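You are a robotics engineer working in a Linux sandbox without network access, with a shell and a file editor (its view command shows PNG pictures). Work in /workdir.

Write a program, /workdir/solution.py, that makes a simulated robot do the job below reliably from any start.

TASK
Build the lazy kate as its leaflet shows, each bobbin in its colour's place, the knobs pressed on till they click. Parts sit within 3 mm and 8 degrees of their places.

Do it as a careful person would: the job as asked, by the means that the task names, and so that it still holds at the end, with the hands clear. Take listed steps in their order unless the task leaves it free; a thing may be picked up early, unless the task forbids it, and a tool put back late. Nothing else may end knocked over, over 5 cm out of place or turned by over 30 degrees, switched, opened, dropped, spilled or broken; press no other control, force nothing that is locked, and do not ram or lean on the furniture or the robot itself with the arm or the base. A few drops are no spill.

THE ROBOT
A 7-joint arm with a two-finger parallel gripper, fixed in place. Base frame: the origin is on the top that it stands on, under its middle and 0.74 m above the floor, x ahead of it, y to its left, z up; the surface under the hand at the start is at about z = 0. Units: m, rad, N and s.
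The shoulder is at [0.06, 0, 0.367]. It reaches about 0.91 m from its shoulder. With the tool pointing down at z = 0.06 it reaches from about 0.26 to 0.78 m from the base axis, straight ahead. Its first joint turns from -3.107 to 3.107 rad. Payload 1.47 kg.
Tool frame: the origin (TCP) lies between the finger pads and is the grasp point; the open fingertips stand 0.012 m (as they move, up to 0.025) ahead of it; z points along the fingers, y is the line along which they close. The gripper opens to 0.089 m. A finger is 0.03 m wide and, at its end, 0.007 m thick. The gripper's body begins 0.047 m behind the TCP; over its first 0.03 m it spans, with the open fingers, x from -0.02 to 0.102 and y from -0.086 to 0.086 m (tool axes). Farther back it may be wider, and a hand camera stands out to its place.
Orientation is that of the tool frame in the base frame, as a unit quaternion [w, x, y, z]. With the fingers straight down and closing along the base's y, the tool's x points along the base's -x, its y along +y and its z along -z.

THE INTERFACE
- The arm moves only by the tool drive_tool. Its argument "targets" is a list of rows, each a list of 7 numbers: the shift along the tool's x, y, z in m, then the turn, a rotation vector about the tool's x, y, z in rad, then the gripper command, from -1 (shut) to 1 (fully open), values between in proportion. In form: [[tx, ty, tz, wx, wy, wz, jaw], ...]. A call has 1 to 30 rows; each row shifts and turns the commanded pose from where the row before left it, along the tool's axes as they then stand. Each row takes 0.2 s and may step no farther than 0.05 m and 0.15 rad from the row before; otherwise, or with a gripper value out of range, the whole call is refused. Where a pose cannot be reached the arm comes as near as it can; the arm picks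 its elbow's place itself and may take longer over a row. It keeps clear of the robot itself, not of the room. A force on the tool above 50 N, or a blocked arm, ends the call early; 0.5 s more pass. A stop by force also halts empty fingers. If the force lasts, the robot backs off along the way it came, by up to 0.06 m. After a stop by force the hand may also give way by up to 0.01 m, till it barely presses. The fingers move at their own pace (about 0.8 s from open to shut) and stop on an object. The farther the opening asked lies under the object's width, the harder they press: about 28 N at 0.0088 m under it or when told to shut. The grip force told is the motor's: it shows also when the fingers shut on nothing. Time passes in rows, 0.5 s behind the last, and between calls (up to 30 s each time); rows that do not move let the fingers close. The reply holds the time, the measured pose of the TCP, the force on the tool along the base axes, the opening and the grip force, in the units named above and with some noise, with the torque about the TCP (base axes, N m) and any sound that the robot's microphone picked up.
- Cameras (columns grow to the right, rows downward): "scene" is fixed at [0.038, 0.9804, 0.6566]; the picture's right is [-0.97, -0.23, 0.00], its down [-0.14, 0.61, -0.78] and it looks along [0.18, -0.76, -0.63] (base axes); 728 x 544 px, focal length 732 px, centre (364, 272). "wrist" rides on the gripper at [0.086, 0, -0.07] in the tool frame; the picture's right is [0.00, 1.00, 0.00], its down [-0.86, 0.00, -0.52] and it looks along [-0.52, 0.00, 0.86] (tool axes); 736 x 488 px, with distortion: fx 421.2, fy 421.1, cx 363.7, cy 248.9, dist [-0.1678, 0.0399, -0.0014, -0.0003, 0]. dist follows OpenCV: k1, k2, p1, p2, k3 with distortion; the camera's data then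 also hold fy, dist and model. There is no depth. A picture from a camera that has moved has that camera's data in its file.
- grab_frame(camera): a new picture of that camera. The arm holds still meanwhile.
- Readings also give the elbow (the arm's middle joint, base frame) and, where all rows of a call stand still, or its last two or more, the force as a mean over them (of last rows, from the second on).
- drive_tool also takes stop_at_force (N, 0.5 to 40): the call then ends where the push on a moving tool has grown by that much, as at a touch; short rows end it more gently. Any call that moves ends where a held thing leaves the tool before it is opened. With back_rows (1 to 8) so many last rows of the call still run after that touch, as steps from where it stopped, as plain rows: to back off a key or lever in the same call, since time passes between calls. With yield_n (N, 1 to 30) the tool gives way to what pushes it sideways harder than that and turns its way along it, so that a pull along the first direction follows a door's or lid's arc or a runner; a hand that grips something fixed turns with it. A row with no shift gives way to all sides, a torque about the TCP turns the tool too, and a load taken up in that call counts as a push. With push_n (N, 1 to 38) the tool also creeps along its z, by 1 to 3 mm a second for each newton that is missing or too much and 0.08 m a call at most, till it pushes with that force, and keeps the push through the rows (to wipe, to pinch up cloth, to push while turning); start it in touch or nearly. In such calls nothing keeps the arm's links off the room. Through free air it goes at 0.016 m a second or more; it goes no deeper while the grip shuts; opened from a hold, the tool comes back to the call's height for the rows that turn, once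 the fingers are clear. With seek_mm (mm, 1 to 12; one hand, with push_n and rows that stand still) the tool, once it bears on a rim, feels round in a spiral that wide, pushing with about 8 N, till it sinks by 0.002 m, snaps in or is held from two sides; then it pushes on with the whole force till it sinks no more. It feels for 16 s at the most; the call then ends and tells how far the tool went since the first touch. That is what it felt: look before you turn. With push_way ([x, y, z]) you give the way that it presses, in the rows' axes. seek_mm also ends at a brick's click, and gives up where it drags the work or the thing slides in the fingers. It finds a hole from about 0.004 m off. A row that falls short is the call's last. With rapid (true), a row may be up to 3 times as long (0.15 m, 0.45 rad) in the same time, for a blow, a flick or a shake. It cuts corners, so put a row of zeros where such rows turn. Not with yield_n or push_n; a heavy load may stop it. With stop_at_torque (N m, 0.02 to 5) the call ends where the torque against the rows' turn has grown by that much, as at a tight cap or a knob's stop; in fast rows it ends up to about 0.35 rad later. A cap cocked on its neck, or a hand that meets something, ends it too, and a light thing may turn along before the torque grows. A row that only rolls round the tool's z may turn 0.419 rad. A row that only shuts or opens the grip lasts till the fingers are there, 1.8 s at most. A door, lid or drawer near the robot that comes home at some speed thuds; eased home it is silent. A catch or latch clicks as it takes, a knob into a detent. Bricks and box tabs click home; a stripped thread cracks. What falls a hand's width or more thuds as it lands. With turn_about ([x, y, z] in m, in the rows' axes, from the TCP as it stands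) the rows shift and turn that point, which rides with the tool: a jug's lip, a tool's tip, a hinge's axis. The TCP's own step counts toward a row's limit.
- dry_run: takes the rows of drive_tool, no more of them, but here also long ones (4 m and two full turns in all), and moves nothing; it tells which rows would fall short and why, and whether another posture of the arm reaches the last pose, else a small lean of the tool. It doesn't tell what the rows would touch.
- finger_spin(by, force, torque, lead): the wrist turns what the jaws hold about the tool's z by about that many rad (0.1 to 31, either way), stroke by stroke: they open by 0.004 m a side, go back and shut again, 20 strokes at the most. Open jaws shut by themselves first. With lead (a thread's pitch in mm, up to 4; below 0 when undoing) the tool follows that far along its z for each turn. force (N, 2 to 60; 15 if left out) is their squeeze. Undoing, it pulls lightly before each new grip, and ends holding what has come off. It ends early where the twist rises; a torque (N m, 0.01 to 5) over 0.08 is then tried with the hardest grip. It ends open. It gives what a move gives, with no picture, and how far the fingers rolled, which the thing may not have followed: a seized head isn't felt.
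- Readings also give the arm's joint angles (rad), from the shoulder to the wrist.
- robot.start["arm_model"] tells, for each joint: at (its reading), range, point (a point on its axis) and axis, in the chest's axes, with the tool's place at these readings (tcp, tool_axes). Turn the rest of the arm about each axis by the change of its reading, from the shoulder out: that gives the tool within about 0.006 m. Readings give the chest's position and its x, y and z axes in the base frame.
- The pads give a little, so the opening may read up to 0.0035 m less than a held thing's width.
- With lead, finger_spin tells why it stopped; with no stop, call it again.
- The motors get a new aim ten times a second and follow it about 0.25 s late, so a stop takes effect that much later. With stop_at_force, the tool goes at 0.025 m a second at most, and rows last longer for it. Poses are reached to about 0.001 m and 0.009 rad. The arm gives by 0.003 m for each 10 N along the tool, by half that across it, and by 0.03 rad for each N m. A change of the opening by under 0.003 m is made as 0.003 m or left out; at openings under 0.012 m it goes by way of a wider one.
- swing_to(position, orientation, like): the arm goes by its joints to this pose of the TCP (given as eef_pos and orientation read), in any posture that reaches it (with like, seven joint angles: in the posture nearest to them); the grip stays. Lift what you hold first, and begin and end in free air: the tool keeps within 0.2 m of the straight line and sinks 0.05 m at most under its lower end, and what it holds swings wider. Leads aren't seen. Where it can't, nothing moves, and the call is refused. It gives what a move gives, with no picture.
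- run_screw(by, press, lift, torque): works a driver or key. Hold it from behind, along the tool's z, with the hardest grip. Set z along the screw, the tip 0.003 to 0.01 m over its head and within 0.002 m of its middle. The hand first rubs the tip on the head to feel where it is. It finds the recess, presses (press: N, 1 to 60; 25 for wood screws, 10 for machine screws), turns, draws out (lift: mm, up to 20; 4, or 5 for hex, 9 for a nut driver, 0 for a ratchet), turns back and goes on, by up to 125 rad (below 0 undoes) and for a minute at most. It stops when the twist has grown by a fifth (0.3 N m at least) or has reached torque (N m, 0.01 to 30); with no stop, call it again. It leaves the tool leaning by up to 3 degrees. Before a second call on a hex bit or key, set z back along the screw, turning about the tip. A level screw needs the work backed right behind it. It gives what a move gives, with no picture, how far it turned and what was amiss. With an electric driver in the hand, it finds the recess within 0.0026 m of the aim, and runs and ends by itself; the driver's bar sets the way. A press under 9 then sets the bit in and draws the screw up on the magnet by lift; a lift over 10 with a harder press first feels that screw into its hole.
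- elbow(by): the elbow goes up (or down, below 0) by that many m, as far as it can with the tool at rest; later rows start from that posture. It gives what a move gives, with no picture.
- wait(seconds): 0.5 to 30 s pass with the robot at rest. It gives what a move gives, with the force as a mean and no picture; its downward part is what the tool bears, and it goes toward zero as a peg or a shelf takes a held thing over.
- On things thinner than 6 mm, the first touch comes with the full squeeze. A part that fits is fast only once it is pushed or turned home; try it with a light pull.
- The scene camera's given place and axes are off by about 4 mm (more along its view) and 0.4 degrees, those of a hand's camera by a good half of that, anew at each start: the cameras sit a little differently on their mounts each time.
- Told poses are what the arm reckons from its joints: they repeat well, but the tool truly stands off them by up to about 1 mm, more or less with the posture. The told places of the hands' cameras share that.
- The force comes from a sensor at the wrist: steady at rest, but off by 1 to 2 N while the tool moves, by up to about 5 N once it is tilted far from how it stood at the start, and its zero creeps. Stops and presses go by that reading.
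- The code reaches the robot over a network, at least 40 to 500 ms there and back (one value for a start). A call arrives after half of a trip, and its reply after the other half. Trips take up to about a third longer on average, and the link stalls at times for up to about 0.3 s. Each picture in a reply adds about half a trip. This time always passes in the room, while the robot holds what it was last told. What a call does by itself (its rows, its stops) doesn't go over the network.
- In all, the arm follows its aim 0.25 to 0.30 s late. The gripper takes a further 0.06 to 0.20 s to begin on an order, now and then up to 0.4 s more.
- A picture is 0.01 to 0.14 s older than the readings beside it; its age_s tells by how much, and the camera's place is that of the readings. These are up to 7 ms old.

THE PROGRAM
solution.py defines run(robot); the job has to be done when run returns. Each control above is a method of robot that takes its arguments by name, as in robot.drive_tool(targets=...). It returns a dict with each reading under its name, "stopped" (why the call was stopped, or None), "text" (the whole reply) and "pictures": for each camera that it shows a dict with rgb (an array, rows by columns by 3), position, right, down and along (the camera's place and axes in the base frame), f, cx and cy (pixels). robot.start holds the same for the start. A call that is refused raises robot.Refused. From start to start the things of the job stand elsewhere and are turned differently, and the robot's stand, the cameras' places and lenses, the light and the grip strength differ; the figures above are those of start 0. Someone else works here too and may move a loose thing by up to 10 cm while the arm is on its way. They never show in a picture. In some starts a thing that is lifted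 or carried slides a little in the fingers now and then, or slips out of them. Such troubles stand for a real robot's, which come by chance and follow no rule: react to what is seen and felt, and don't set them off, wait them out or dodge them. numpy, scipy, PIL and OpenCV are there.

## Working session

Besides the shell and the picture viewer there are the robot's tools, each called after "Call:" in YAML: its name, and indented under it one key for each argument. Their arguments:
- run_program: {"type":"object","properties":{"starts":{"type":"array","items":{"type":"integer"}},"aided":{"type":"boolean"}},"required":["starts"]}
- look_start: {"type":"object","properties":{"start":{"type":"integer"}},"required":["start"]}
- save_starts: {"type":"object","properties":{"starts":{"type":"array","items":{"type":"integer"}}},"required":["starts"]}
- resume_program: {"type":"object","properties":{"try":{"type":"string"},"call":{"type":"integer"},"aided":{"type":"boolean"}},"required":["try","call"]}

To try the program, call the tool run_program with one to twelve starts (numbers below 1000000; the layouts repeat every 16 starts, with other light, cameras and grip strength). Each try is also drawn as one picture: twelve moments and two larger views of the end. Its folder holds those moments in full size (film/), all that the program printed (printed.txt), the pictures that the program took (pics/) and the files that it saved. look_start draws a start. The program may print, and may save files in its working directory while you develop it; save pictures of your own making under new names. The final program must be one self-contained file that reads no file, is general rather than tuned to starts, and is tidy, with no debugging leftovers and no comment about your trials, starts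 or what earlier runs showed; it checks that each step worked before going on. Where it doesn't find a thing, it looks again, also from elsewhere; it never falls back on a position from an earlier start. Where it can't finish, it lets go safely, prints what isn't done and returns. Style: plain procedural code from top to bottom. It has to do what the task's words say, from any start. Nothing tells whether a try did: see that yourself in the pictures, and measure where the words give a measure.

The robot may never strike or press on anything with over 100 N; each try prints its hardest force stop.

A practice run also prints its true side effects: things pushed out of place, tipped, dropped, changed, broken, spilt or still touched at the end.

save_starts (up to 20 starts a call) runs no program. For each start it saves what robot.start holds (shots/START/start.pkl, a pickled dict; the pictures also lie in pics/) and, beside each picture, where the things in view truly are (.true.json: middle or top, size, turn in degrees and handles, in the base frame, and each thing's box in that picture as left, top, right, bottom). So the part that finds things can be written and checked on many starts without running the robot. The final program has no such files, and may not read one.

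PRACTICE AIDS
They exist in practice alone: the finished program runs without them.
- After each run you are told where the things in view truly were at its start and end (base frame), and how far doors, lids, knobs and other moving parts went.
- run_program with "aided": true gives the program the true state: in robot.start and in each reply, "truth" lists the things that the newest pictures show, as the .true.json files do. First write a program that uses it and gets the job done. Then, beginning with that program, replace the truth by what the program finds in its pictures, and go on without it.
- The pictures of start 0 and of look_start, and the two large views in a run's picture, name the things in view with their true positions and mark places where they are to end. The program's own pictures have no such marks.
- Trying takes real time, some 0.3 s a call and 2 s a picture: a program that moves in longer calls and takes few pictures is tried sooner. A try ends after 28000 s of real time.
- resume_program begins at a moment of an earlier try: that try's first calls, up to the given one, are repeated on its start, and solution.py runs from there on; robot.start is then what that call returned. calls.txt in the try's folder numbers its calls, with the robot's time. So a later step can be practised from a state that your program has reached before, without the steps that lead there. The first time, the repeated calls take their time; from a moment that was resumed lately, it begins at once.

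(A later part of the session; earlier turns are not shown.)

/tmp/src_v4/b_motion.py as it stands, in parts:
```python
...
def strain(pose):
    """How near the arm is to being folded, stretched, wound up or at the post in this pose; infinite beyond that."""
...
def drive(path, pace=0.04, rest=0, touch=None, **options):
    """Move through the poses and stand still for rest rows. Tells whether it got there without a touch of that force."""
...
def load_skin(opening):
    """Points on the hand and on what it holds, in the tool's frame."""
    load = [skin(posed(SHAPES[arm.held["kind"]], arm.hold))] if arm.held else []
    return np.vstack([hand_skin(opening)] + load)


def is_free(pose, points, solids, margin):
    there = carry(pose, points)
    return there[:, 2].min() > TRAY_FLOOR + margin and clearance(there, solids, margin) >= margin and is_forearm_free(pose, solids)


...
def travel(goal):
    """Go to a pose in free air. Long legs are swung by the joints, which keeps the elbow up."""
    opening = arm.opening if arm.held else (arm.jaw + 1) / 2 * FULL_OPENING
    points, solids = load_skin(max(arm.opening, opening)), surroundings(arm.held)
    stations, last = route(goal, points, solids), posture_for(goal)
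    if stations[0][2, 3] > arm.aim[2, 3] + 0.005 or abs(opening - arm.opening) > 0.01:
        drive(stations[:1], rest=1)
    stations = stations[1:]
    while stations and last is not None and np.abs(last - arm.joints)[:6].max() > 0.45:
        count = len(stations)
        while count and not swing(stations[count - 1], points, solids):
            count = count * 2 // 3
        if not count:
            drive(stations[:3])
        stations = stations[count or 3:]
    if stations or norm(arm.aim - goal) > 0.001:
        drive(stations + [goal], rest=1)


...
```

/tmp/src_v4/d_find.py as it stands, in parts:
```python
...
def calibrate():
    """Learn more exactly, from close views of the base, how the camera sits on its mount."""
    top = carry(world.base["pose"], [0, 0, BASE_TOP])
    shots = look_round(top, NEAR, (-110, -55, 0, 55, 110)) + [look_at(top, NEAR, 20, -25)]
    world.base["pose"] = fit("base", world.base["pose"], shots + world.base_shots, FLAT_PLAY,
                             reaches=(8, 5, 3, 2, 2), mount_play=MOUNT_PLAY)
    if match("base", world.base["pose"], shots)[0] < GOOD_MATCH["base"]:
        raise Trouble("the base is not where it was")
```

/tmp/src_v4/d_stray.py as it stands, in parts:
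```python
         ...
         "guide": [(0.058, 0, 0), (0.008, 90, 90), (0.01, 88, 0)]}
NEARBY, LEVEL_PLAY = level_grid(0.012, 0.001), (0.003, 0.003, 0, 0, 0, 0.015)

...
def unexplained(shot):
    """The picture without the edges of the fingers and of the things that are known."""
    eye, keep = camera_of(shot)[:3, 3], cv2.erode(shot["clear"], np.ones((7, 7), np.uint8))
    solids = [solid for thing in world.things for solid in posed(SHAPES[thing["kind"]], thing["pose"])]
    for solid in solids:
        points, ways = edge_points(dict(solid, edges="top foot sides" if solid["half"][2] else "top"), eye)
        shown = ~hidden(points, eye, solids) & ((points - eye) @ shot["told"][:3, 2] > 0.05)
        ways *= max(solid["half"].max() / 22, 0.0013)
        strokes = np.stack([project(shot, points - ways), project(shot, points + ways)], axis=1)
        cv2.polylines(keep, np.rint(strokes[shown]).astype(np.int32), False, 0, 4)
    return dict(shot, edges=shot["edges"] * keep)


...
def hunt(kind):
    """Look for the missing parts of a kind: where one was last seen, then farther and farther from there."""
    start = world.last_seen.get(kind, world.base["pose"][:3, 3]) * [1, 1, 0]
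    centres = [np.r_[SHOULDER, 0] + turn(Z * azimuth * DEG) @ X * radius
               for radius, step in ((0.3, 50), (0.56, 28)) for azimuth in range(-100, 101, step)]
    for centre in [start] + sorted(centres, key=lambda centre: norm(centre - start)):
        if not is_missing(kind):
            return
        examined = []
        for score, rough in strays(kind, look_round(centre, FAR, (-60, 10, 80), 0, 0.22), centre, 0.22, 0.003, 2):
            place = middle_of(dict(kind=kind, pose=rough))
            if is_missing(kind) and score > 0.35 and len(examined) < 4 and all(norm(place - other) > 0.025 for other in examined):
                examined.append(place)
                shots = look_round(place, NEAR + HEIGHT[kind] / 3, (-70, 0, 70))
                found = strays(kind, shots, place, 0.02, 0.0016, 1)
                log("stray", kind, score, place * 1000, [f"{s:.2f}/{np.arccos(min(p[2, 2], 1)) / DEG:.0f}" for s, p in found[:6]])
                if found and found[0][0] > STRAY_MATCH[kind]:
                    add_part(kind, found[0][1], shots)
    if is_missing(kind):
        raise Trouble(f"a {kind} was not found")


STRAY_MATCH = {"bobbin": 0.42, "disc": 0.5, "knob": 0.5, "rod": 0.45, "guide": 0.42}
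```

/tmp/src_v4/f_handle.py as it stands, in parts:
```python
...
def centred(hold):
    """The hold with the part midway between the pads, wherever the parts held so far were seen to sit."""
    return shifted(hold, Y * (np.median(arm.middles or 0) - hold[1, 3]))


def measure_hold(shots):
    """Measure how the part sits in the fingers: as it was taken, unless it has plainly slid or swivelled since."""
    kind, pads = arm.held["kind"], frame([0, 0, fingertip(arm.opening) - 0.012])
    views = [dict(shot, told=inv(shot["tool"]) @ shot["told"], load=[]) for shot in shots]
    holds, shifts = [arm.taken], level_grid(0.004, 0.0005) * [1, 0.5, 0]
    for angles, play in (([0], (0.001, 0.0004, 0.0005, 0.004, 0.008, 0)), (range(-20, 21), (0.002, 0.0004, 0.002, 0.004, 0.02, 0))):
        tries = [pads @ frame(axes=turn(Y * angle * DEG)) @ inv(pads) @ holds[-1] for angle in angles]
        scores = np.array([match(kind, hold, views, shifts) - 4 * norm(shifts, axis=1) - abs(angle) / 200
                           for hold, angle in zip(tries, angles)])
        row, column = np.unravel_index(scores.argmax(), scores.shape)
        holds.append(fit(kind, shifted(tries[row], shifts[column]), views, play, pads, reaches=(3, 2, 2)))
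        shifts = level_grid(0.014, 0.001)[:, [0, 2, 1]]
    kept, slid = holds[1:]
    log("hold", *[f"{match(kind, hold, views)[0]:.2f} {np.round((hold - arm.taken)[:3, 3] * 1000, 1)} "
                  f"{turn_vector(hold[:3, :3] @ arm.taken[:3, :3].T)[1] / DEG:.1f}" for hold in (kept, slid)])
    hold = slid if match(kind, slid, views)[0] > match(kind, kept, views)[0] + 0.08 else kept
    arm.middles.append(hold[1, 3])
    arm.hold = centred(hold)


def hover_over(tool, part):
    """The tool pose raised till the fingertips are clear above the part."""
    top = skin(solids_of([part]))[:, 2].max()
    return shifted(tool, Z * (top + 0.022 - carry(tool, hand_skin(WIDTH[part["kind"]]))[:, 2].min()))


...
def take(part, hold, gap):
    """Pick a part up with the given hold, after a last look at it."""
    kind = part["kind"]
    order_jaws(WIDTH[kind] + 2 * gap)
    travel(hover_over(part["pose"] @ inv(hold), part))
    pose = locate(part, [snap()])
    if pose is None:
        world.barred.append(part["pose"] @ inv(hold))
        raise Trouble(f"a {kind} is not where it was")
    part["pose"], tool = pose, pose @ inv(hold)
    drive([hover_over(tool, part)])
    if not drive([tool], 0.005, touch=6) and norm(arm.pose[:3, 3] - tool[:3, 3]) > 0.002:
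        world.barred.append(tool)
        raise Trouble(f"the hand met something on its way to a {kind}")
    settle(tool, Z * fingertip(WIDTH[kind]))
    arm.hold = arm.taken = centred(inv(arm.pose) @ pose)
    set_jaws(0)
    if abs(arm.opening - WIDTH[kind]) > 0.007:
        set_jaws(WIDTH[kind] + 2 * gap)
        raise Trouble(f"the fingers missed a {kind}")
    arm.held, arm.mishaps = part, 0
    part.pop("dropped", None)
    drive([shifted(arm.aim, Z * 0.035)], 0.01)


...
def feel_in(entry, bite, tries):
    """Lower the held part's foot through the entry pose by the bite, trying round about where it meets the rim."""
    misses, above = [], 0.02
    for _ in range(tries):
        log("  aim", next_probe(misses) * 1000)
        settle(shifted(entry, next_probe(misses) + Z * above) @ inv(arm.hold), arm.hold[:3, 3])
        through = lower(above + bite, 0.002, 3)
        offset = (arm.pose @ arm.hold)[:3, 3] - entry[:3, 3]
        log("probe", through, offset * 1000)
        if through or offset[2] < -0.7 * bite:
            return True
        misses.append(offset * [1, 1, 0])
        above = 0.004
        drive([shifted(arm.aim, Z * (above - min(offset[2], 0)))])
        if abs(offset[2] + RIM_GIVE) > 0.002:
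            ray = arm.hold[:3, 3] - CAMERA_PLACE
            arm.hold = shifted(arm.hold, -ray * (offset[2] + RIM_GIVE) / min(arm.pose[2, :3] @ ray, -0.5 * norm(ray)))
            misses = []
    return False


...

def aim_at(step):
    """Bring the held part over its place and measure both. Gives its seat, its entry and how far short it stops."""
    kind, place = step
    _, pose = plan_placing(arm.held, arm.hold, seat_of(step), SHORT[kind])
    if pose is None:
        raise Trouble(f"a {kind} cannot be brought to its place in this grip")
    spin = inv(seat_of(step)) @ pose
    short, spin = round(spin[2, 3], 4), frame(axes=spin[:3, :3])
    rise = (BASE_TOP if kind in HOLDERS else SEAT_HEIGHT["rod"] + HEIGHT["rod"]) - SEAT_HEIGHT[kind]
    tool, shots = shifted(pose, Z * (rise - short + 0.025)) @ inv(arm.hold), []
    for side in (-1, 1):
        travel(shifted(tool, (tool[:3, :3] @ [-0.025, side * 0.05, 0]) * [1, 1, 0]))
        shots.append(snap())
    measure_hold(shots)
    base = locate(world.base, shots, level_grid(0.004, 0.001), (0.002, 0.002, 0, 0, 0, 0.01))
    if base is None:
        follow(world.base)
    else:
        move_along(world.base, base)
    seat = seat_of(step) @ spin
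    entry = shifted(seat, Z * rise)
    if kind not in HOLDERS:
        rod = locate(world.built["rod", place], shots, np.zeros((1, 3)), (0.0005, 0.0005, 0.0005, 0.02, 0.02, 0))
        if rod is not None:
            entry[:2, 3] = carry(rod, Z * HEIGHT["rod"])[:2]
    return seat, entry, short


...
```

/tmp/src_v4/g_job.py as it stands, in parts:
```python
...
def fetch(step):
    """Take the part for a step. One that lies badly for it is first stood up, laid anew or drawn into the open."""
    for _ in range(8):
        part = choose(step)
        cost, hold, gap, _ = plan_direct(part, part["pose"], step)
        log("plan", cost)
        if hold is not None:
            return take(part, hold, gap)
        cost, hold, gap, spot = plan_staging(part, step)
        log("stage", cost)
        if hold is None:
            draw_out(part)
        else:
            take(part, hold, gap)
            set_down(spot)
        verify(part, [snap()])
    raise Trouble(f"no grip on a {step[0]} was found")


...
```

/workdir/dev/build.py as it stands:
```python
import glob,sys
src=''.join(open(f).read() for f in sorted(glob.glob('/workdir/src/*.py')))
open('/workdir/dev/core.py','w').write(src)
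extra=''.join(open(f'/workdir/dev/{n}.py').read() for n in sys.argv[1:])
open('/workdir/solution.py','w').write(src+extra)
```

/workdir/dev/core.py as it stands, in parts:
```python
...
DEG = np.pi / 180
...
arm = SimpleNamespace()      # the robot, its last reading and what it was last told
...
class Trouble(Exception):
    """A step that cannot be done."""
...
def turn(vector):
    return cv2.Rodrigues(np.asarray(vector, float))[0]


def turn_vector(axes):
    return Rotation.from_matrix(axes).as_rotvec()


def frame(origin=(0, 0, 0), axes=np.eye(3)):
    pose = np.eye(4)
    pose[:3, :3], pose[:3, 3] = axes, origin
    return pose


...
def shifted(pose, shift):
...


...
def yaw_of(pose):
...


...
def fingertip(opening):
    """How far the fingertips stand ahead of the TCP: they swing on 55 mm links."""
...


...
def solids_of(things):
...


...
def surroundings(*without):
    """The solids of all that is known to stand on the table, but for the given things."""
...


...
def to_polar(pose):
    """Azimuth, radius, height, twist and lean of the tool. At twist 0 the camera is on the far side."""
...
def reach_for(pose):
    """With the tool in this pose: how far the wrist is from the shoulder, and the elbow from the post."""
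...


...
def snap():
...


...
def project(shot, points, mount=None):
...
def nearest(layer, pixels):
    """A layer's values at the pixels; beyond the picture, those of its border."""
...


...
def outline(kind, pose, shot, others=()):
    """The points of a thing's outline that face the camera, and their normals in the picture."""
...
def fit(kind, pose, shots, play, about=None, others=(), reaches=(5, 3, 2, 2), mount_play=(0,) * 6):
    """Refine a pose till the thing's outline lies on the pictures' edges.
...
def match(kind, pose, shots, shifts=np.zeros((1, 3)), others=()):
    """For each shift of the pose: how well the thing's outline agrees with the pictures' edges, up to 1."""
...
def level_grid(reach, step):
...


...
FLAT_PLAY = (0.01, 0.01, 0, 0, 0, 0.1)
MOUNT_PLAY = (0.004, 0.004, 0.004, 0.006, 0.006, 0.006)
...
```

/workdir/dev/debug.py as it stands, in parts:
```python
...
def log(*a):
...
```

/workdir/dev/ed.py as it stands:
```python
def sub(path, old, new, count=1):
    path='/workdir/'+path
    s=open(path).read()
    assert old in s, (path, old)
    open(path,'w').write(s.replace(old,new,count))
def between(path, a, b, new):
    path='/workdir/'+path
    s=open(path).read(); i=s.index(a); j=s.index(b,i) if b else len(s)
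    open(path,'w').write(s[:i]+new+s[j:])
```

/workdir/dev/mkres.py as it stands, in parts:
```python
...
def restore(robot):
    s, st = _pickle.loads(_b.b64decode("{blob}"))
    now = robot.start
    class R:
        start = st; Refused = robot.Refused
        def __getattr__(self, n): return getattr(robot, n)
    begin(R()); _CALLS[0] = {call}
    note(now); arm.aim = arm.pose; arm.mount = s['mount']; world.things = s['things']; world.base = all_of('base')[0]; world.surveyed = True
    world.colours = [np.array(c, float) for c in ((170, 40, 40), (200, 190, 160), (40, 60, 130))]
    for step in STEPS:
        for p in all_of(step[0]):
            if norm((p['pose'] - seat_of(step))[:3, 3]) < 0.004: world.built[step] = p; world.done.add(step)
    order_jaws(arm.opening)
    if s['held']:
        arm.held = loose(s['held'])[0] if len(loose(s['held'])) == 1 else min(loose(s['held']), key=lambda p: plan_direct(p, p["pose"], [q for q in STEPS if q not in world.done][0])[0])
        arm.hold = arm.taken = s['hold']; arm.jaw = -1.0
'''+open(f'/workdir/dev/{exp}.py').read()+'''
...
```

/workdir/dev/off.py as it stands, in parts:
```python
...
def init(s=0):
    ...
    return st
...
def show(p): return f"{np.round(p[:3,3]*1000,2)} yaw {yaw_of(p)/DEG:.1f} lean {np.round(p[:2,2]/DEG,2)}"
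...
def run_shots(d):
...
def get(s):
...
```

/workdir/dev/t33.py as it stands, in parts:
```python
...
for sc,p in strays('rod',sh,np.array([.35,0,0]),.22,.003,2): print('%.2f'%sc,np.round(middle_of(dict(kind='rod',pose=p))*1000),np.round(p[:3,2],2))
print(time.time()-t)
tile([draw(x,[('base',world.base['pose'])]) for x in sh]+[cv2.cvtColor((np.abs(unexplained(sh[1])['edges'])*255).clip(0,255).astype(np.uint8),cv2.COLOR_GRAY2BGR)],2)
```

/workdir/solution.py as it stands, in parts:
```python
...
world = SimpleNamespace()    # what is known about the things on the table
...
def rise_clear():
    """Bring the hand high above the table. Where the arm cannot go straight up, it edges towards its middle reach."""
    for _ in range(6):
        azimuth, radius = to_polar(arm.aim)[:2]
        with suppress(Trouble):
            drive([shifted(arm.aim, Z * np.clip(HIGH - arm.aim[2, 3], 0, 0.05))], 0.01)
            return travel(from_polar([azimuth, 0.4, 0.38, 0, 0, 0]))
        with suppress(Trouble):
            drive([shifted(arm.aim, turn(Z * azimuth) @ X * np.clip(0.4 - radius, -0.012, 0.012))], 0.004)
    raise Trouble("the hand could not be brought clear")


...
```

```bash
cd /workdir; python3 - <<'E'
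import sys; sys.path.insert(0,'dev')
from ed import *
sub('src/b_motion.py','''    if stations or norm(arm.aim - goal) > 0.001:
        drive(stations + [goal], rest=1)
''','''    if is_free(goal, points, solids, 0.012):
        if stations or norm(arm.aim - goal) > 0.001:
            drive(stations + [goal], 0.03, rest=1)
    else:
        drive(stations)
        if not drive([goal], 0.005, rest=1, touch=8):
            raise Trouble("the hand met something on its way")
''')
sub('src/b_motion.py','''"""Go to a pose in free air. Long legs are swung by the joints, which keeps the elbow up."""''',
 '''"""Go to a pose in free air, feeling the way down if it is tight. Long legs are swung, which keeps the elbow up."""''')
between('src/f_handle.py','def measure_hold','def hover_over','''def measure_hold(shots):
    """How the part is seen to sit in the fingers: much as it did, unless it has plainly slid or swivelled since."""
    kind, pads = arm.held["kind"], frame([0, 0, fingertip(arm.opening) - 0.012])
    views = [dict(shot, told=inv(shot["tool"]) @ shot["told"], load=[]) for shot in shots]
    holds, shifts = [arm.hold], level_grid(0.004, 0.0005) * [1, 0.5, 0]
    for angles, play in (([0], (0.001, 0.0004, 0.0005, 0.004, 0.008, 0)), (range(-20, 21), (0.002, 0.0004, 0.002, 0.004, 0.02, 0))):
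        tries = [pads @ frame(axes=turn(Y * angle * DEG)) @ inv(pads) @ holds[-1] for angle in angles]
        scores = np.array([match(kind, hold, views, shifts) - 4 * norm(shifts, axis=1) - abs(angle) / 200
                           for hold, angle in zip(tries, angles)])
        row, column = np.unravel_index(scores.argmax(), scores.shape)
        holds.append(fit(kind, shifted(tries[row], shifts[column]), views, play, pads, reaches=(3, 2, 2)))
        shifts = level_grid(0.014, 0.001)[:, [0, 2, 1]]
    kept, slid = holds[1:]
    log("hold", *[f"{match(kind, hold, views)[0]:.2f} {np.round((hold - arm.hold)[:3, 3] * 1000, 1)} "
                  f"{turn_vector(hold[:3, :3] @ arm.hold[:3, :3].T)[1] / DEG:.1f}" for hold in (kept, slid)])
    return slid if match(kind, slid, views)[0] > match(kind, kept, views)[0] + 0.08 else kept


''')
sub('src/f_handle.py','arm.hold = arm.taken = centred(','arm.hold = centred(')
sub('src/f_handle.py','''            misses = []
    return False''','''            misses = []
        arm.hold = centred(measure_hold([snap()]))
    return False''')
sub('src/f_handle.py','''    for side in (-1, 1):
        travel(shifted(tool, (tool[:3, :3] @ [-0.025, side * 0.05, 0]) * [1, 1, 0]))
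        shots.append(snap())
    measure_hold(shots)
''','''    for side in (-1, 1):
        travel(beside(tool, tool[:3, :3] @ [-0.025, side * 0.05, 0] * [1, 1, 0]))
        shots.append(snap())
    hold = measure_hold(shots)
    arm.middles.append(hold[1, 3])
    arm.hold = centred(hold)
''')
sub('src/f_handle.py','def aim_at(step):','''def beside(tool, shift):
    """The tool's pose shifted by as much of the shift as there is room for."""
    points, solids = load_skin(arm.opening), surroundings(arm.held)
    poses = [shifted(tool, shift * share) for share in (1, 0.7, 0.4)]
    return next((pose for pose in poses if strain(pose) < np.inf and is_free(pose, points, solids, 0.008)), tool)


def aim_at(step):''')
sub('src/d_stray.py','return dict(shot, edges=shot["edges"] * keep)','return dict(shot, edges=shot["edges"] * keep, clear=keep)')
E
python3 dev/build.py debug; sed -i 's/^print(time.time()-t)/print(time.time()-t)/' dev/t33.py; time python3 dev/t33.py | tail -16; ls dev/*.py | tr '\n' ' '
```

```text
[306, 308, 310, 312]
[{'name': 'bobbin rod', 'centre': [0.295, 0.199, 0.089], 'size': [0.018, 0.018, 0.154], 'yaw': -54.0, 'tilt': 0, 'foot_top_z': [0.012, 0.166]}, {'name': 'bobbin rod', 'centre': [0.297, 0.294, 0.089], 'size': [0.018, 0.018, 0.154], 'yaw': -18.0, 'tilt': 0, 'foot_top_z': [0.012, 0.166]}, {'name': 'bobbin rod', 'centre': [0.301, 0.014, 0.028], 'size': [0.018, 0.018, 0.154], 'yaw': 167.0, 'tilt': 76, 'foot_top_z': [-0.001, 0.057]}]
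0.33 [288.  38.  37.] [-0.47  0.86  0.18]
0.32 [225. 164.  45.] [-0.16 -0.99 -0.03]
0.31 [349. 216.   7.] [-0.06 -1.   -0.05]
0.30 [224. 164.  44.] [-0.16 -0.99 -0.04]
0.29 [347. 219.   3.] [-0.06 -1.   -0.06]
0.25 [228. 164.  41.] [-0.26 -0.96 -0.05]
0.24 [289.  37.  37.] [ 0.46 -0.87 -0.18]
0.23 [450. 194.   7.] [-0.01 -1.   -0.05]
0.19 [223. 165.  44.] [0.16 0.99 0.04]
0.18 [451. 198.   8.] [ 0.   -1.   -0.01]
0.15 [223. 165.  45.] [0.16 0.99 0.03]
0.12 [348. 219.   3.] [0.06 1.   0.06]
0.03 [450. 199.   8.] [0.   1.   0.01]
115.76830577850342
dev/build.py dev/cam.py dev/core.py dev/debug.py dev/dropper.py dev/drops.py dev/e_drift.py dev/e_margin.py dev/e_seek.py dev/e_stuck.py dev/ed.py dev/exp_head.py dev/gather.py dev/holds.py dev/lib0.py dev/mkres.py dev/mont.py dev/moved.py dev/off.py dev/reach.py dev/slipper.py dev/stats.py dev/t1.py dev/t10.py dev/t11.py dev/t12.py dev/t13.py dev/t14.py dev/t15.py dev/t16.py dev/t17.py dev/t18.py dev/t2.py dev/t20.py dev/t21.py dev/t22.py dev/t23.py dev/t24.py dev/t25.py dev/t26.py dev/t27.py dev/t28.py dev/t29.py dev/t3.py dev/t30.py dev/t31.py dev/t32.py dev/t33.py dev/t4.py dev/t5.py dev/t6.py dev/t7.py dev/t8.py dev/t9.py dev/tile.py dev/vis0.py 
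real	1m57.464s
user	1m56.050s
sys	0m0.190s
```

```bash
cd /workdir; python3 - <<'E'
import sys; sys.path.insert(0,'dev')
from ed import *
sub('src/d_stray.py','return dict(shot, edges=shot["edges"] * keep, clear=keep)','return dict(shot, edges=shot["edges"] * keep)')
E
python3 dev/build.py debug; cat > dev/t34.py <<'E'
from off import *
core.log=lambda *a:None
init(3)
S=run_shots(sys.argv[1]); last=[x for x in S if x['call']>56][0]; mount=last['mount']; base=[t for t in last['things'] if t['kind']=='base'][0]['pose']
print(np.round(mount*1000,2), show(base))
for x in S:
    if x['call']>int(sys.argv[2]): break
    sh=get(x); arm.mount=mount
    p,_=outline('base',base,sh); n=(nearest(sh['clear'],project(sh,p))>0).sum()
    if n<45: continue
    q=fit('base',base,[sh],FLAT_PLAY,reaches=(8,5,3,2)); pol=to_polar(x['pose'])
    print(x['call'],'n',n,'az %.0f r %.2f z %.2f tw %.0f'%(pol[0]/DEG,pol[1],pol[2],pol[3]/DEG),'span %.2f'%reach_for(x['pose'])[0],'m %.2f'%match('base',q,[sh])[0],np.round((q-base)[:2,3]*1000,1),'%.2f'%((yaw_of(q)-yaw_of(base))/DEG))
E
python3 dev/t34.py 021_start67 100; python3 dev/t34.py 021_start65 70
```

```text
[ 0.85 -0.72  1.75 -2.12 -7.43  8.03] [278.2  197.78   0.  ] yaw -91.9 lean [0. 0.]
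3 n 159 az 55 r 0.42 z 0.45 tw 0 span 0.41 m 0.93 [-2.4  0.2] -0.04
5 n 159 az 20 r 0.42 z 0.45 tw -0 span 0.41 m 0.92 [-0.3  2.5] -0.07
7 n 83 az -15 r 0.42 z 0.45 tw 0 span 0.41 m 0.85 [3.1 3.3] -0.09
9 n 55 az -50 r 0.42 z 0.45 tw -0 span 0.41 m 0.48 [6.  2.2] -0.13
11 n 159 az 34 r 0.30 z 0.37 tw 72 span 0.33 m 0.94 [ 1.8 -0.6] -0.10
13 n 159 az 42 r 0.34 z 0.37 tw -0 span 0.32 m 0.95 [-0.1 -0.2] -0.06
15 n 159 az 50 r 0.30 z 0.37 tw -72 span 0.33 m 0.95 [-0.2 -2. ] -0.10
17 n 150 az 25 r 0.35 z 0.38 tw -0 span 0.22 m 0.94 [-0.5  2.4] 0.09
19 n 130 az 67 r 0.55 z 0.34 tw 41 span 0.46 m 0.92 [-3.2  1.3] -0.01
21 n 102 az 65 r 0.55 z 0.34 tw -41 span 0.46 m 0.91 [-4.8 -1.2] 0.10
23 n 98 az 71 r 0.59 z 0.27 tw -65 span 0.53 m 0.88 [-4.6 -1.9] -0.14
25 n 130 az 66 r 0.62 z 0.27 tw 0 span 0.57 m 0.86 [-5.1 -1.2] -0.10
27 n 91 az 61 r 0.59 z 0.27 tw 65 span 0.53 m 0.92 [-4.4  0.2] -0.10
31 n 98 az -28 r 0.23 z 0.34 tw 43 span 0.22 m 0.93 [ 4.5 -1.9] -0.14
37 n 115 az -48 r 0.22 z 0.33 tw -78 span 0.24 m 0.94 [ 1.8 -0.4] -0.24
41 n 136 az -27 r 0.30 z 0.27 tw -0 span 0.27 m 0.90 [3.3 0.1] -0.18
43 n 134 az -35 r 0.29 z 0.27 tw 42 span 0.26 m 0.88 [ 3.4 -0.3] -0.10
45 n 106 az 42 r 0.29 z 0.14 tw 110 span 0.22 m 0.97 [-0.1 -0.1] -0.06
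47 n 156 az 42 r 0.29 z 0.14 tw 55 span 0.22 m 0.96 [-0.1 -0. ] -0.01
49 n 128 az 42 r 0.29 z 0.15 tw 0 span 0.22 m 0.97 [0.1 0.1] -0.02
51 n 112 az 42 r 0.29 z 0.14 tw -55 span 0.22 m 0.98 [-0.  0.] -0.01
53 n 137 az 42 r 0.29 z 0.14 tw -110 span 0.22 m 0.97 [ 0.1 -0.1] 0.07
55 n 141 az 43 r 0.28 z 0.14 tw 21 span 0.19 m 0.97 [0.  0.2] 0.02
59 n 139 az -24 r 0.33 z 0.21 tw 5 span 0.27 m 0.85 [3.3 0.8] -0.09
68 n 148 az 59 r 0.35 z 0.18 tw 0 span 0.28 m 0.94 [-1.2 -0.7] -0.02
70 n 123 az 42 r 0.36 z 0.18 tw -16 span 0.29 m 0.85 [-0.7  0.5] -0.10
78 n 138 az 51 r 0.38 z 0.21 tw -7 span 0.31 m 0.88 [-1.1 -0. ] -0.04
80 n 129 az -11 r 0.32 z 0.21 tw 2 span 0.26 m 0.86 [2.7 1. ] -0.09
88 n 118 az 50 r 0.28 z 0.18 tw 7 span 0.22 m 0.86 [ 0. -1.] -0.04
90 n 111 az 30 r 0.29 z 0.19 tw -14 span 0.22 m 0.91 [0.6 0.2] -0.12
[-0.05 -0.82 -0.4  -0.11  6.71  0.15] [279.35  97.09   0.  ] yaw -89.4 lean [0. 0.]
3 n 143 az 55 r 0.42 z 0.45 tw -0 span 0.41 m 0.88 [0.  0.2] -0.03
6 n 159 az 20 r 0.42 z 0.45 tw -0 span 0.41 m 0.91 [-0.1 -0.1] -0.02
8 n 116 az -15 r 0.42 z 0.45 tw 0 span 0.41 m 0.89 [-0.1 -0.1] 0.04
10 n 86 az -50 r 0.42 z 0.45 tw 0 span 0.41 m 0.81 [-0.7 -0.3] 0.06
12 n 159 az 15 r 0.25 z 0.37 tw 70 span 0.30 m 0.95 [ 0.4 -0.1] 0.03
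14 n 159 az 25 r 0.28 z 0.37 tw -0 span 0.29 m 0.93 [ 0.2 -0.1] -0.03
16 n 159 az 34 r 0.25 z 0.37 tw -71 span 0.30 m 0.94 [ 0.1 -0.3] -0.03
18 n 140 az 14 r 0.32 z 0.38 tw 0 span 0.20 m 0.92 [ 0.2 -0.6] -0.06
20 n 145 az 64 r 0.46 z 0.34 tw 41 span 0.37 m 0.92 [ 0.9 -0.5] 0.02
22 n 101 az 61 r 0.46 z 0.34 tw -41 span 0.37 m 0.91 [ 0.7 -0.3] -0.03
24 n 69 az 70 r 0.52 z 0.27 tw -64 span 0.46 m 0.66 [ 0.7 -0.4] -0.10
26 n 115 az 64 r 0.55 z 0.27 tw -0 span 0.50 m 0.84 [ 0.6 -0. ] 0.01
28 n 62 az 59 r 0.52 z 0.27 tw 64 span 0.46 m 0.60 [0.5 0.1] 0.02
32 n 56 az -34 r 0.26 z 0.33 tw 51 span 0.21 m 0.56 [-0.5 -0.1] 0.03
34 n 110 az -48 r 0.31 z 0.34 tw -63 span 0.28 m 0.94 [-0.1  0. ] -0.01
36 n 52 az -34 r 0.33 z 0.27 tw -61 span 0.30 m 0.52 [-0.4 -0. ] -0.06
38 n 75 az -43 r 0.36 z 0.27 tw 0 span 0.33 m 0.70 [-0.   0.3] -0.16
40 n 137 az -52 r 0.33 z 0.27 tw 61 span 0.30 m 0.86 [-0.1  0.8] -0.06
42 n 113 az 24 r 0.24 z 0.15 tw 110 span 0.17 m 0.96 [-0.2 -0.1] 0.03
44 n 134 az 24 r 0.24 z 0.15 tw 55 span 0.17 m 0.96 [0.2 0. ] 0.03
46 n 142 az 24 r 0.24 z 0.14 tw 0 span 0.17 m 0.95 [-0.   0.1] -0.02
48 n 113 az 24 r 0.24 z 0.15 tw -55 span 0.17 m 0.97 [-0.1  0.1] -0.04
50 n 126 az 24 r 0.24 z 0.15 tw -110 span 0.17 m 0.97 [0.1 0.2] -0.05
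52 n 159 az 23 r 0.25 z 0.14 tw 19 span 0.19 m 0.96 [-0.2 -0. ] -0.01
55 n 62 az -42 r 0.42 z 0.21 tw 2 span 0.35 m 0.51 [ 0.3 -0.1] -0.16
63 n 158 az 49 r 0.28 z 0.19 tw 4 span 0.21 m 0.94 [ 0.6 -0. ] 0.01
65 n 131 az 29 r 0.29 z 0.19 tw -17 span 0.22 m 0.93 [-0.   0.3] -0.00
```

```bash
cd /workdir; cat > dev/t35.py <<'E'
from off import *
core.log=lambda *a:None
init(3)
for d in sys.argv[1:]:
    S=run_shots(d); k=[i for i,x in enumerate(S) if x['pose'][2,3]<0.2 and i>8][0]
    k=[i for i in range(8,len(S)) if all(S[j]['pose'][2,3]<0.215 and not S[j]['held'] for j in range(i,i+5))][0]
    sh=[get(x) for x in S[:k+12]]; m0=S[k]['mount']; m1=S[k+6]['mount']
    B=lambda x:[t for t in x['things'] if t['kind']=='base'][0]['pose']; b0,b1=B(S[k]),B(S[k+6])
    def scatter(m,b):
        arm.mount=m; e=[]
        for x in sh:
            p,_=outline('base',b,x)
            if (nearest(x['clear'],project(x,p))>0).sum()>80:
                q=fit('base',b,[x],FLAT_PLAY,reaches=(6,3)); e.append(norm((q-b)[:2,3])*1000)
        return 'rms %.2f yaw %.2f m %s'%(np.sqrt(np.mean(np.square(e))),yaw_of(b)/DEG,np.round(m*1000,1))
    print(d,k,'first ',scatter(m0,b0)); print('      final ',scatter(m1,b1))
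    arm.mount=m0; b2=fit('base',b0,sh[:7]+sh[k:k+6],FLAT_PLAY,reaches=(8,5,3,2,2),mount_play=MOUNT_PLAY); print('      +sweep',scatter(arm.mount,b2))
    arm.mount=m0; b2=fit('base',b0,sh[:k+6],FLAT_PLAY,reaches=(8,5,3,2,2),mount_play=MOUNT_PLAY,others=solids_of(t for t in S[k]['things'] if t['kind']!='base')); print('      all   ',scatter(arm.mount,b2),flush=True)
E
(python3 dev/t35.py 021_start67 021_start65 016_start36 017_start43 > /tmp/a.txt &  python3 dev/t35.py 021_start66 017_start44 017_start50 017_start47 > /tmp/b.txt; wait); cat /tmp/a.txt /tmp/b.txt
```

```text
021_start66 18 first  rms 0.42 yaw -131.09 m [ 0.5 -1.3 -2.1 -3.1  4.6 -1.6]
      final  rms 0.52 yaw -131.00 m [ 0.6 -1.2 -2.1 -2.5  4.3 -3.2]
      +sweep rms 0.44 yaw -131.05 m [ 0.6 -1.2 -2.2 -2.6  4.2 -2.2]
      all    rms 0.41 yaw -131.05 m [ 0.7 -1.2 -2.1 -2.6  3.9 -2.3]
017_start44 18 first  rms 0.54 yaw -95.44 m [ 1.  -0.7  3.   1.5  1.8 -2. ]
      final  rms 0.52 yaw -95.39 m [ 0.  -0.9  2.5  1.4  3.5 -3. ]
      +sweep rms 0.40 yaw -95.43 m [ 0.1 -0.9  2.5  1.2  3.1 -2.4]
      all    rms 0.35 yaw -95.48 m [ 0.1 -0.9  2.5  1.5  2.8 -1.6]
017_start50 18 first  rms 0.52 yaw -131.09 m [-2.9 -0.3 -1.6 -1.7  3.5 -0.6]
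      final  rms 1.08 yaw -130.83 m [-3.3 -0.6 -1.9 -2.3  5.4 -5.1]
      +sweep rms 0.41 yaw -131.09 m [-3.3 -0.5 -1.8 -1.9  4.4 -0.9]
      all    rms 0.37 yaw -131.09 m [-3.2 -0.4 -1.7 -1.6  4.2 -0.9]
017_start47 27 first  rms 0.61 yaw -93.68 m [ 2.5  1.4 -0.2  3.3  7.9  0.9]
      final  rms 0.65 yaw -93.73 m [ 3.7  0.7 -0.4  1.8  5.5  1.1]
      +sweep rms 0.60 yaw -93.74 m [ 3.7  0.9 -0.4  2.6  5.6  1.5]
      all    rms 0.47 yaw -93.69 m [ 3.7  0.9 -0.1  2.5  5.6  0.8]Traceback (most recent call last):
  File "/workdir/dev/t35.py", line 6, in <module>
    k=[i for i in range(8,len(S)) if all(S[j]['pose'][2,3]<0.215 and not S[j]['held'] for j in range(i,i+5))][0]
                                     ~~~^^^^^^^^^^^^^^^^^^^^^^^^^^^^^^^^^^^^^^^^^^^^^^^^^^^^^^^^^^^^^^^^^^^^
  File "/workdir/dev/t35.py", line 6, in <genexpr>
    k=[i for i in range(8,len(S)) if all(S[j]['pose'][2,3]<0.215 and not S[j]['held'] for j in range(i,i+5))][0]
                                         ~^^^
IndexError: list index out of range
```

```bash
cd /workdir; sed -i 's/range(8,len(S)) if all/range(8,min(len(S)-5,60)) if all/' dev/t35.py; (python3 dev/t35.py 021_start67 021_start65 017_start43 > /tmp/a.txt &  python3 dev/t35.py 016_start36 017_start42 017_start51 > /tmp/b.txt; wait); cat /tmp/a.txt /tmp/b.txt
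```

```text
021_start67 18 first  rms 1.36 yaw -91.44 m [-1.2  0.1  2.5 -0.4  1.1 -0. ]
      final  rms 2.85 yaw -91.88 m [ 0.9 -0.7  1.8 -2.1 -7.4  8. ]
      +sweep rms 0.98 yaw -91.25 m [ 0.4 -0.4  1.7 -0.4 -3.5 -2.3]
      all    rms 0.95 yaw -91.23 m [ 0.3 -0.3  1.7 -0.3 -3.3 -2.3]
021_start65 18 first  rms 0.58 yaw -89.47 m [ 0.3 -0.4 -0.2  0.7  6.2  0.9]
      final  rms 0.58 yaw -89.43 m [-0.  -0.8 -0.4 -0.1  6.7  0.2]
      +sweep rms 0.62 yaw -89.46 m [-0.  -0.8 -0.4 -0.1  6.6  0.6]
      all    rms 0.56 yaw -89.50 m [ 0.1 -0.7 -0.3  0.2  6.2  1.3]
017_start43 18 first  rms 0.62 yaw -132.48 m [-1.3  1.4 -0.2  1.9 -5.3 -0.4]
      final  rms 1.24 yaw -132.21 m [-2.4  1.5 -0.5  2.3 -2.  -5.3]
      +sweep rms 0.47 yaw -132.51 m [-2.4  1.5 -0.5  2.2 -2.9 -0.2]
      all    rms 0.43 yaw -132.53 m [-2.3  1.5 -0.2  2.2 -3.1  0.1]
016_start36 18 first  rms 0.42 yaw -132.19 m [3.3 4.2 1.1 5.5 3.4 1.5]
      final  rms 0.54 yaw -132.07 m [2.4 3.6 1.  4.3 5.4 0.2]
      +sweep rms 0.35 yaw -132.14 m [2.5 3.7 1.1 4.8 4.7 1.3]
      all    rms 0.30 yaw -132.16 m [2.6 3.7 1.  4.5 4.5 1.6]
017_start42 18 first  rms 0.41 yaw -93.46 m [ 1.3  1.5 -1.4 -0.8  0.2  2.3]
      final  rms 0.59 yaw -93.37 m [ 0.8  0.9 -1.5 -1.9  1.3  0.1]
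      +sweep rms 0.29 yaw -93.48 m [ 0.8  1.  -1.5 -1.6  1.   2. ]
      all    rms 0.28 yaw -93.49 m [ 1.   1.  -1.4 -1.6  0.5  2.1]
017_start51 18 first  rms 0.48 yaw -91.20 m [ 3.4 -0.2 -6.  -1.9  0.8 -2.5]
      final  rms 0.52 yaw -91.13 m [ 2.4  0.1 -6.4 -1.   3.1 -3.5]
      +sweep rms 0.33 yaw -91.23 m [ 2.5  0.1 -6.4 -1.   2.5 -1.9]
      all    rms 0.31 yaw -91.23 m [ 2.7  0.2 -6.4 -0.6  2.  -2.2]
```

```bash
cd /workdir; python3 - <<'E'
import sys; sys.path.insert(0,'dev')
from ed import *
sub('src/d_find.py','shots + world.base_shots, FLAT_PLAY,','shots + world.base_shots + world.overview, FLAT_PLAY,')
sub('src/d_stray.py','''STRAY_MATCH = {"bobbin": 0.42, "disc": 0.5, "knob": 0.5, "rod": 0.45, "guide": 0.42}


''','')
sub('src/d_stray.py','''NEARBY, LEVEL_PLAY =''','''STRAY_MATCH = {"bobbin": 0.42, "disc": 0.5, "knob": 0.5, "rod": 0.52, "guide": 0.48}
NEARBY, LEVEL_PLAY =''')
sub('src/d_stray.py','score > 0.35 and len(examined)','score > 0.3 and len(examined)')
sub('src/g_job.py','for _ in range(8):','for _ in range(6):')
E
tail -c 300 src/d_stray.py; head -c 200 src/e_plan.py; sed -i 's/arm.hold = arm.taken = s/arm.hold = s/' dev/mkres.py; python3 dev/build.py debug; python3 -c "import ast;ast.parse(open('solution.py').read())"
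```

```text
r s, p in found[:6]])
                if found and found[0][0] > STRAY_MATCH[kind]:
                    add_part(kind, found[0][1], shots)
    if is_missing(kind):
        raise Trouble(f"a {kind} was not found")


STRAY_MATCH = {"bobbin": 0.42, "disc": 0.5, "knob": 0.5, "rod": 0.45, "guide": 0.42}


# ---------------------------------------------------------------- choosing a grip

# Grips, the best first: the height on the part's axis that the pads take, how far behind the fingertips that liesTraceback (most recent call last):
  File "<stdin>", line 4, in <module>
  File "/workdir/dev/ed.py", line 4, in sub
    assert old in s, (path, old)
           ^^^^^^^^
AssertionError: ('/workdir/src/d_stray.py', 'STRAY_MATCH = {"bobbin": 0.42, "disc": 0.5, "knob": 0.5, "rod": 0.45, "guide": 0.42}\n\n\n')
```

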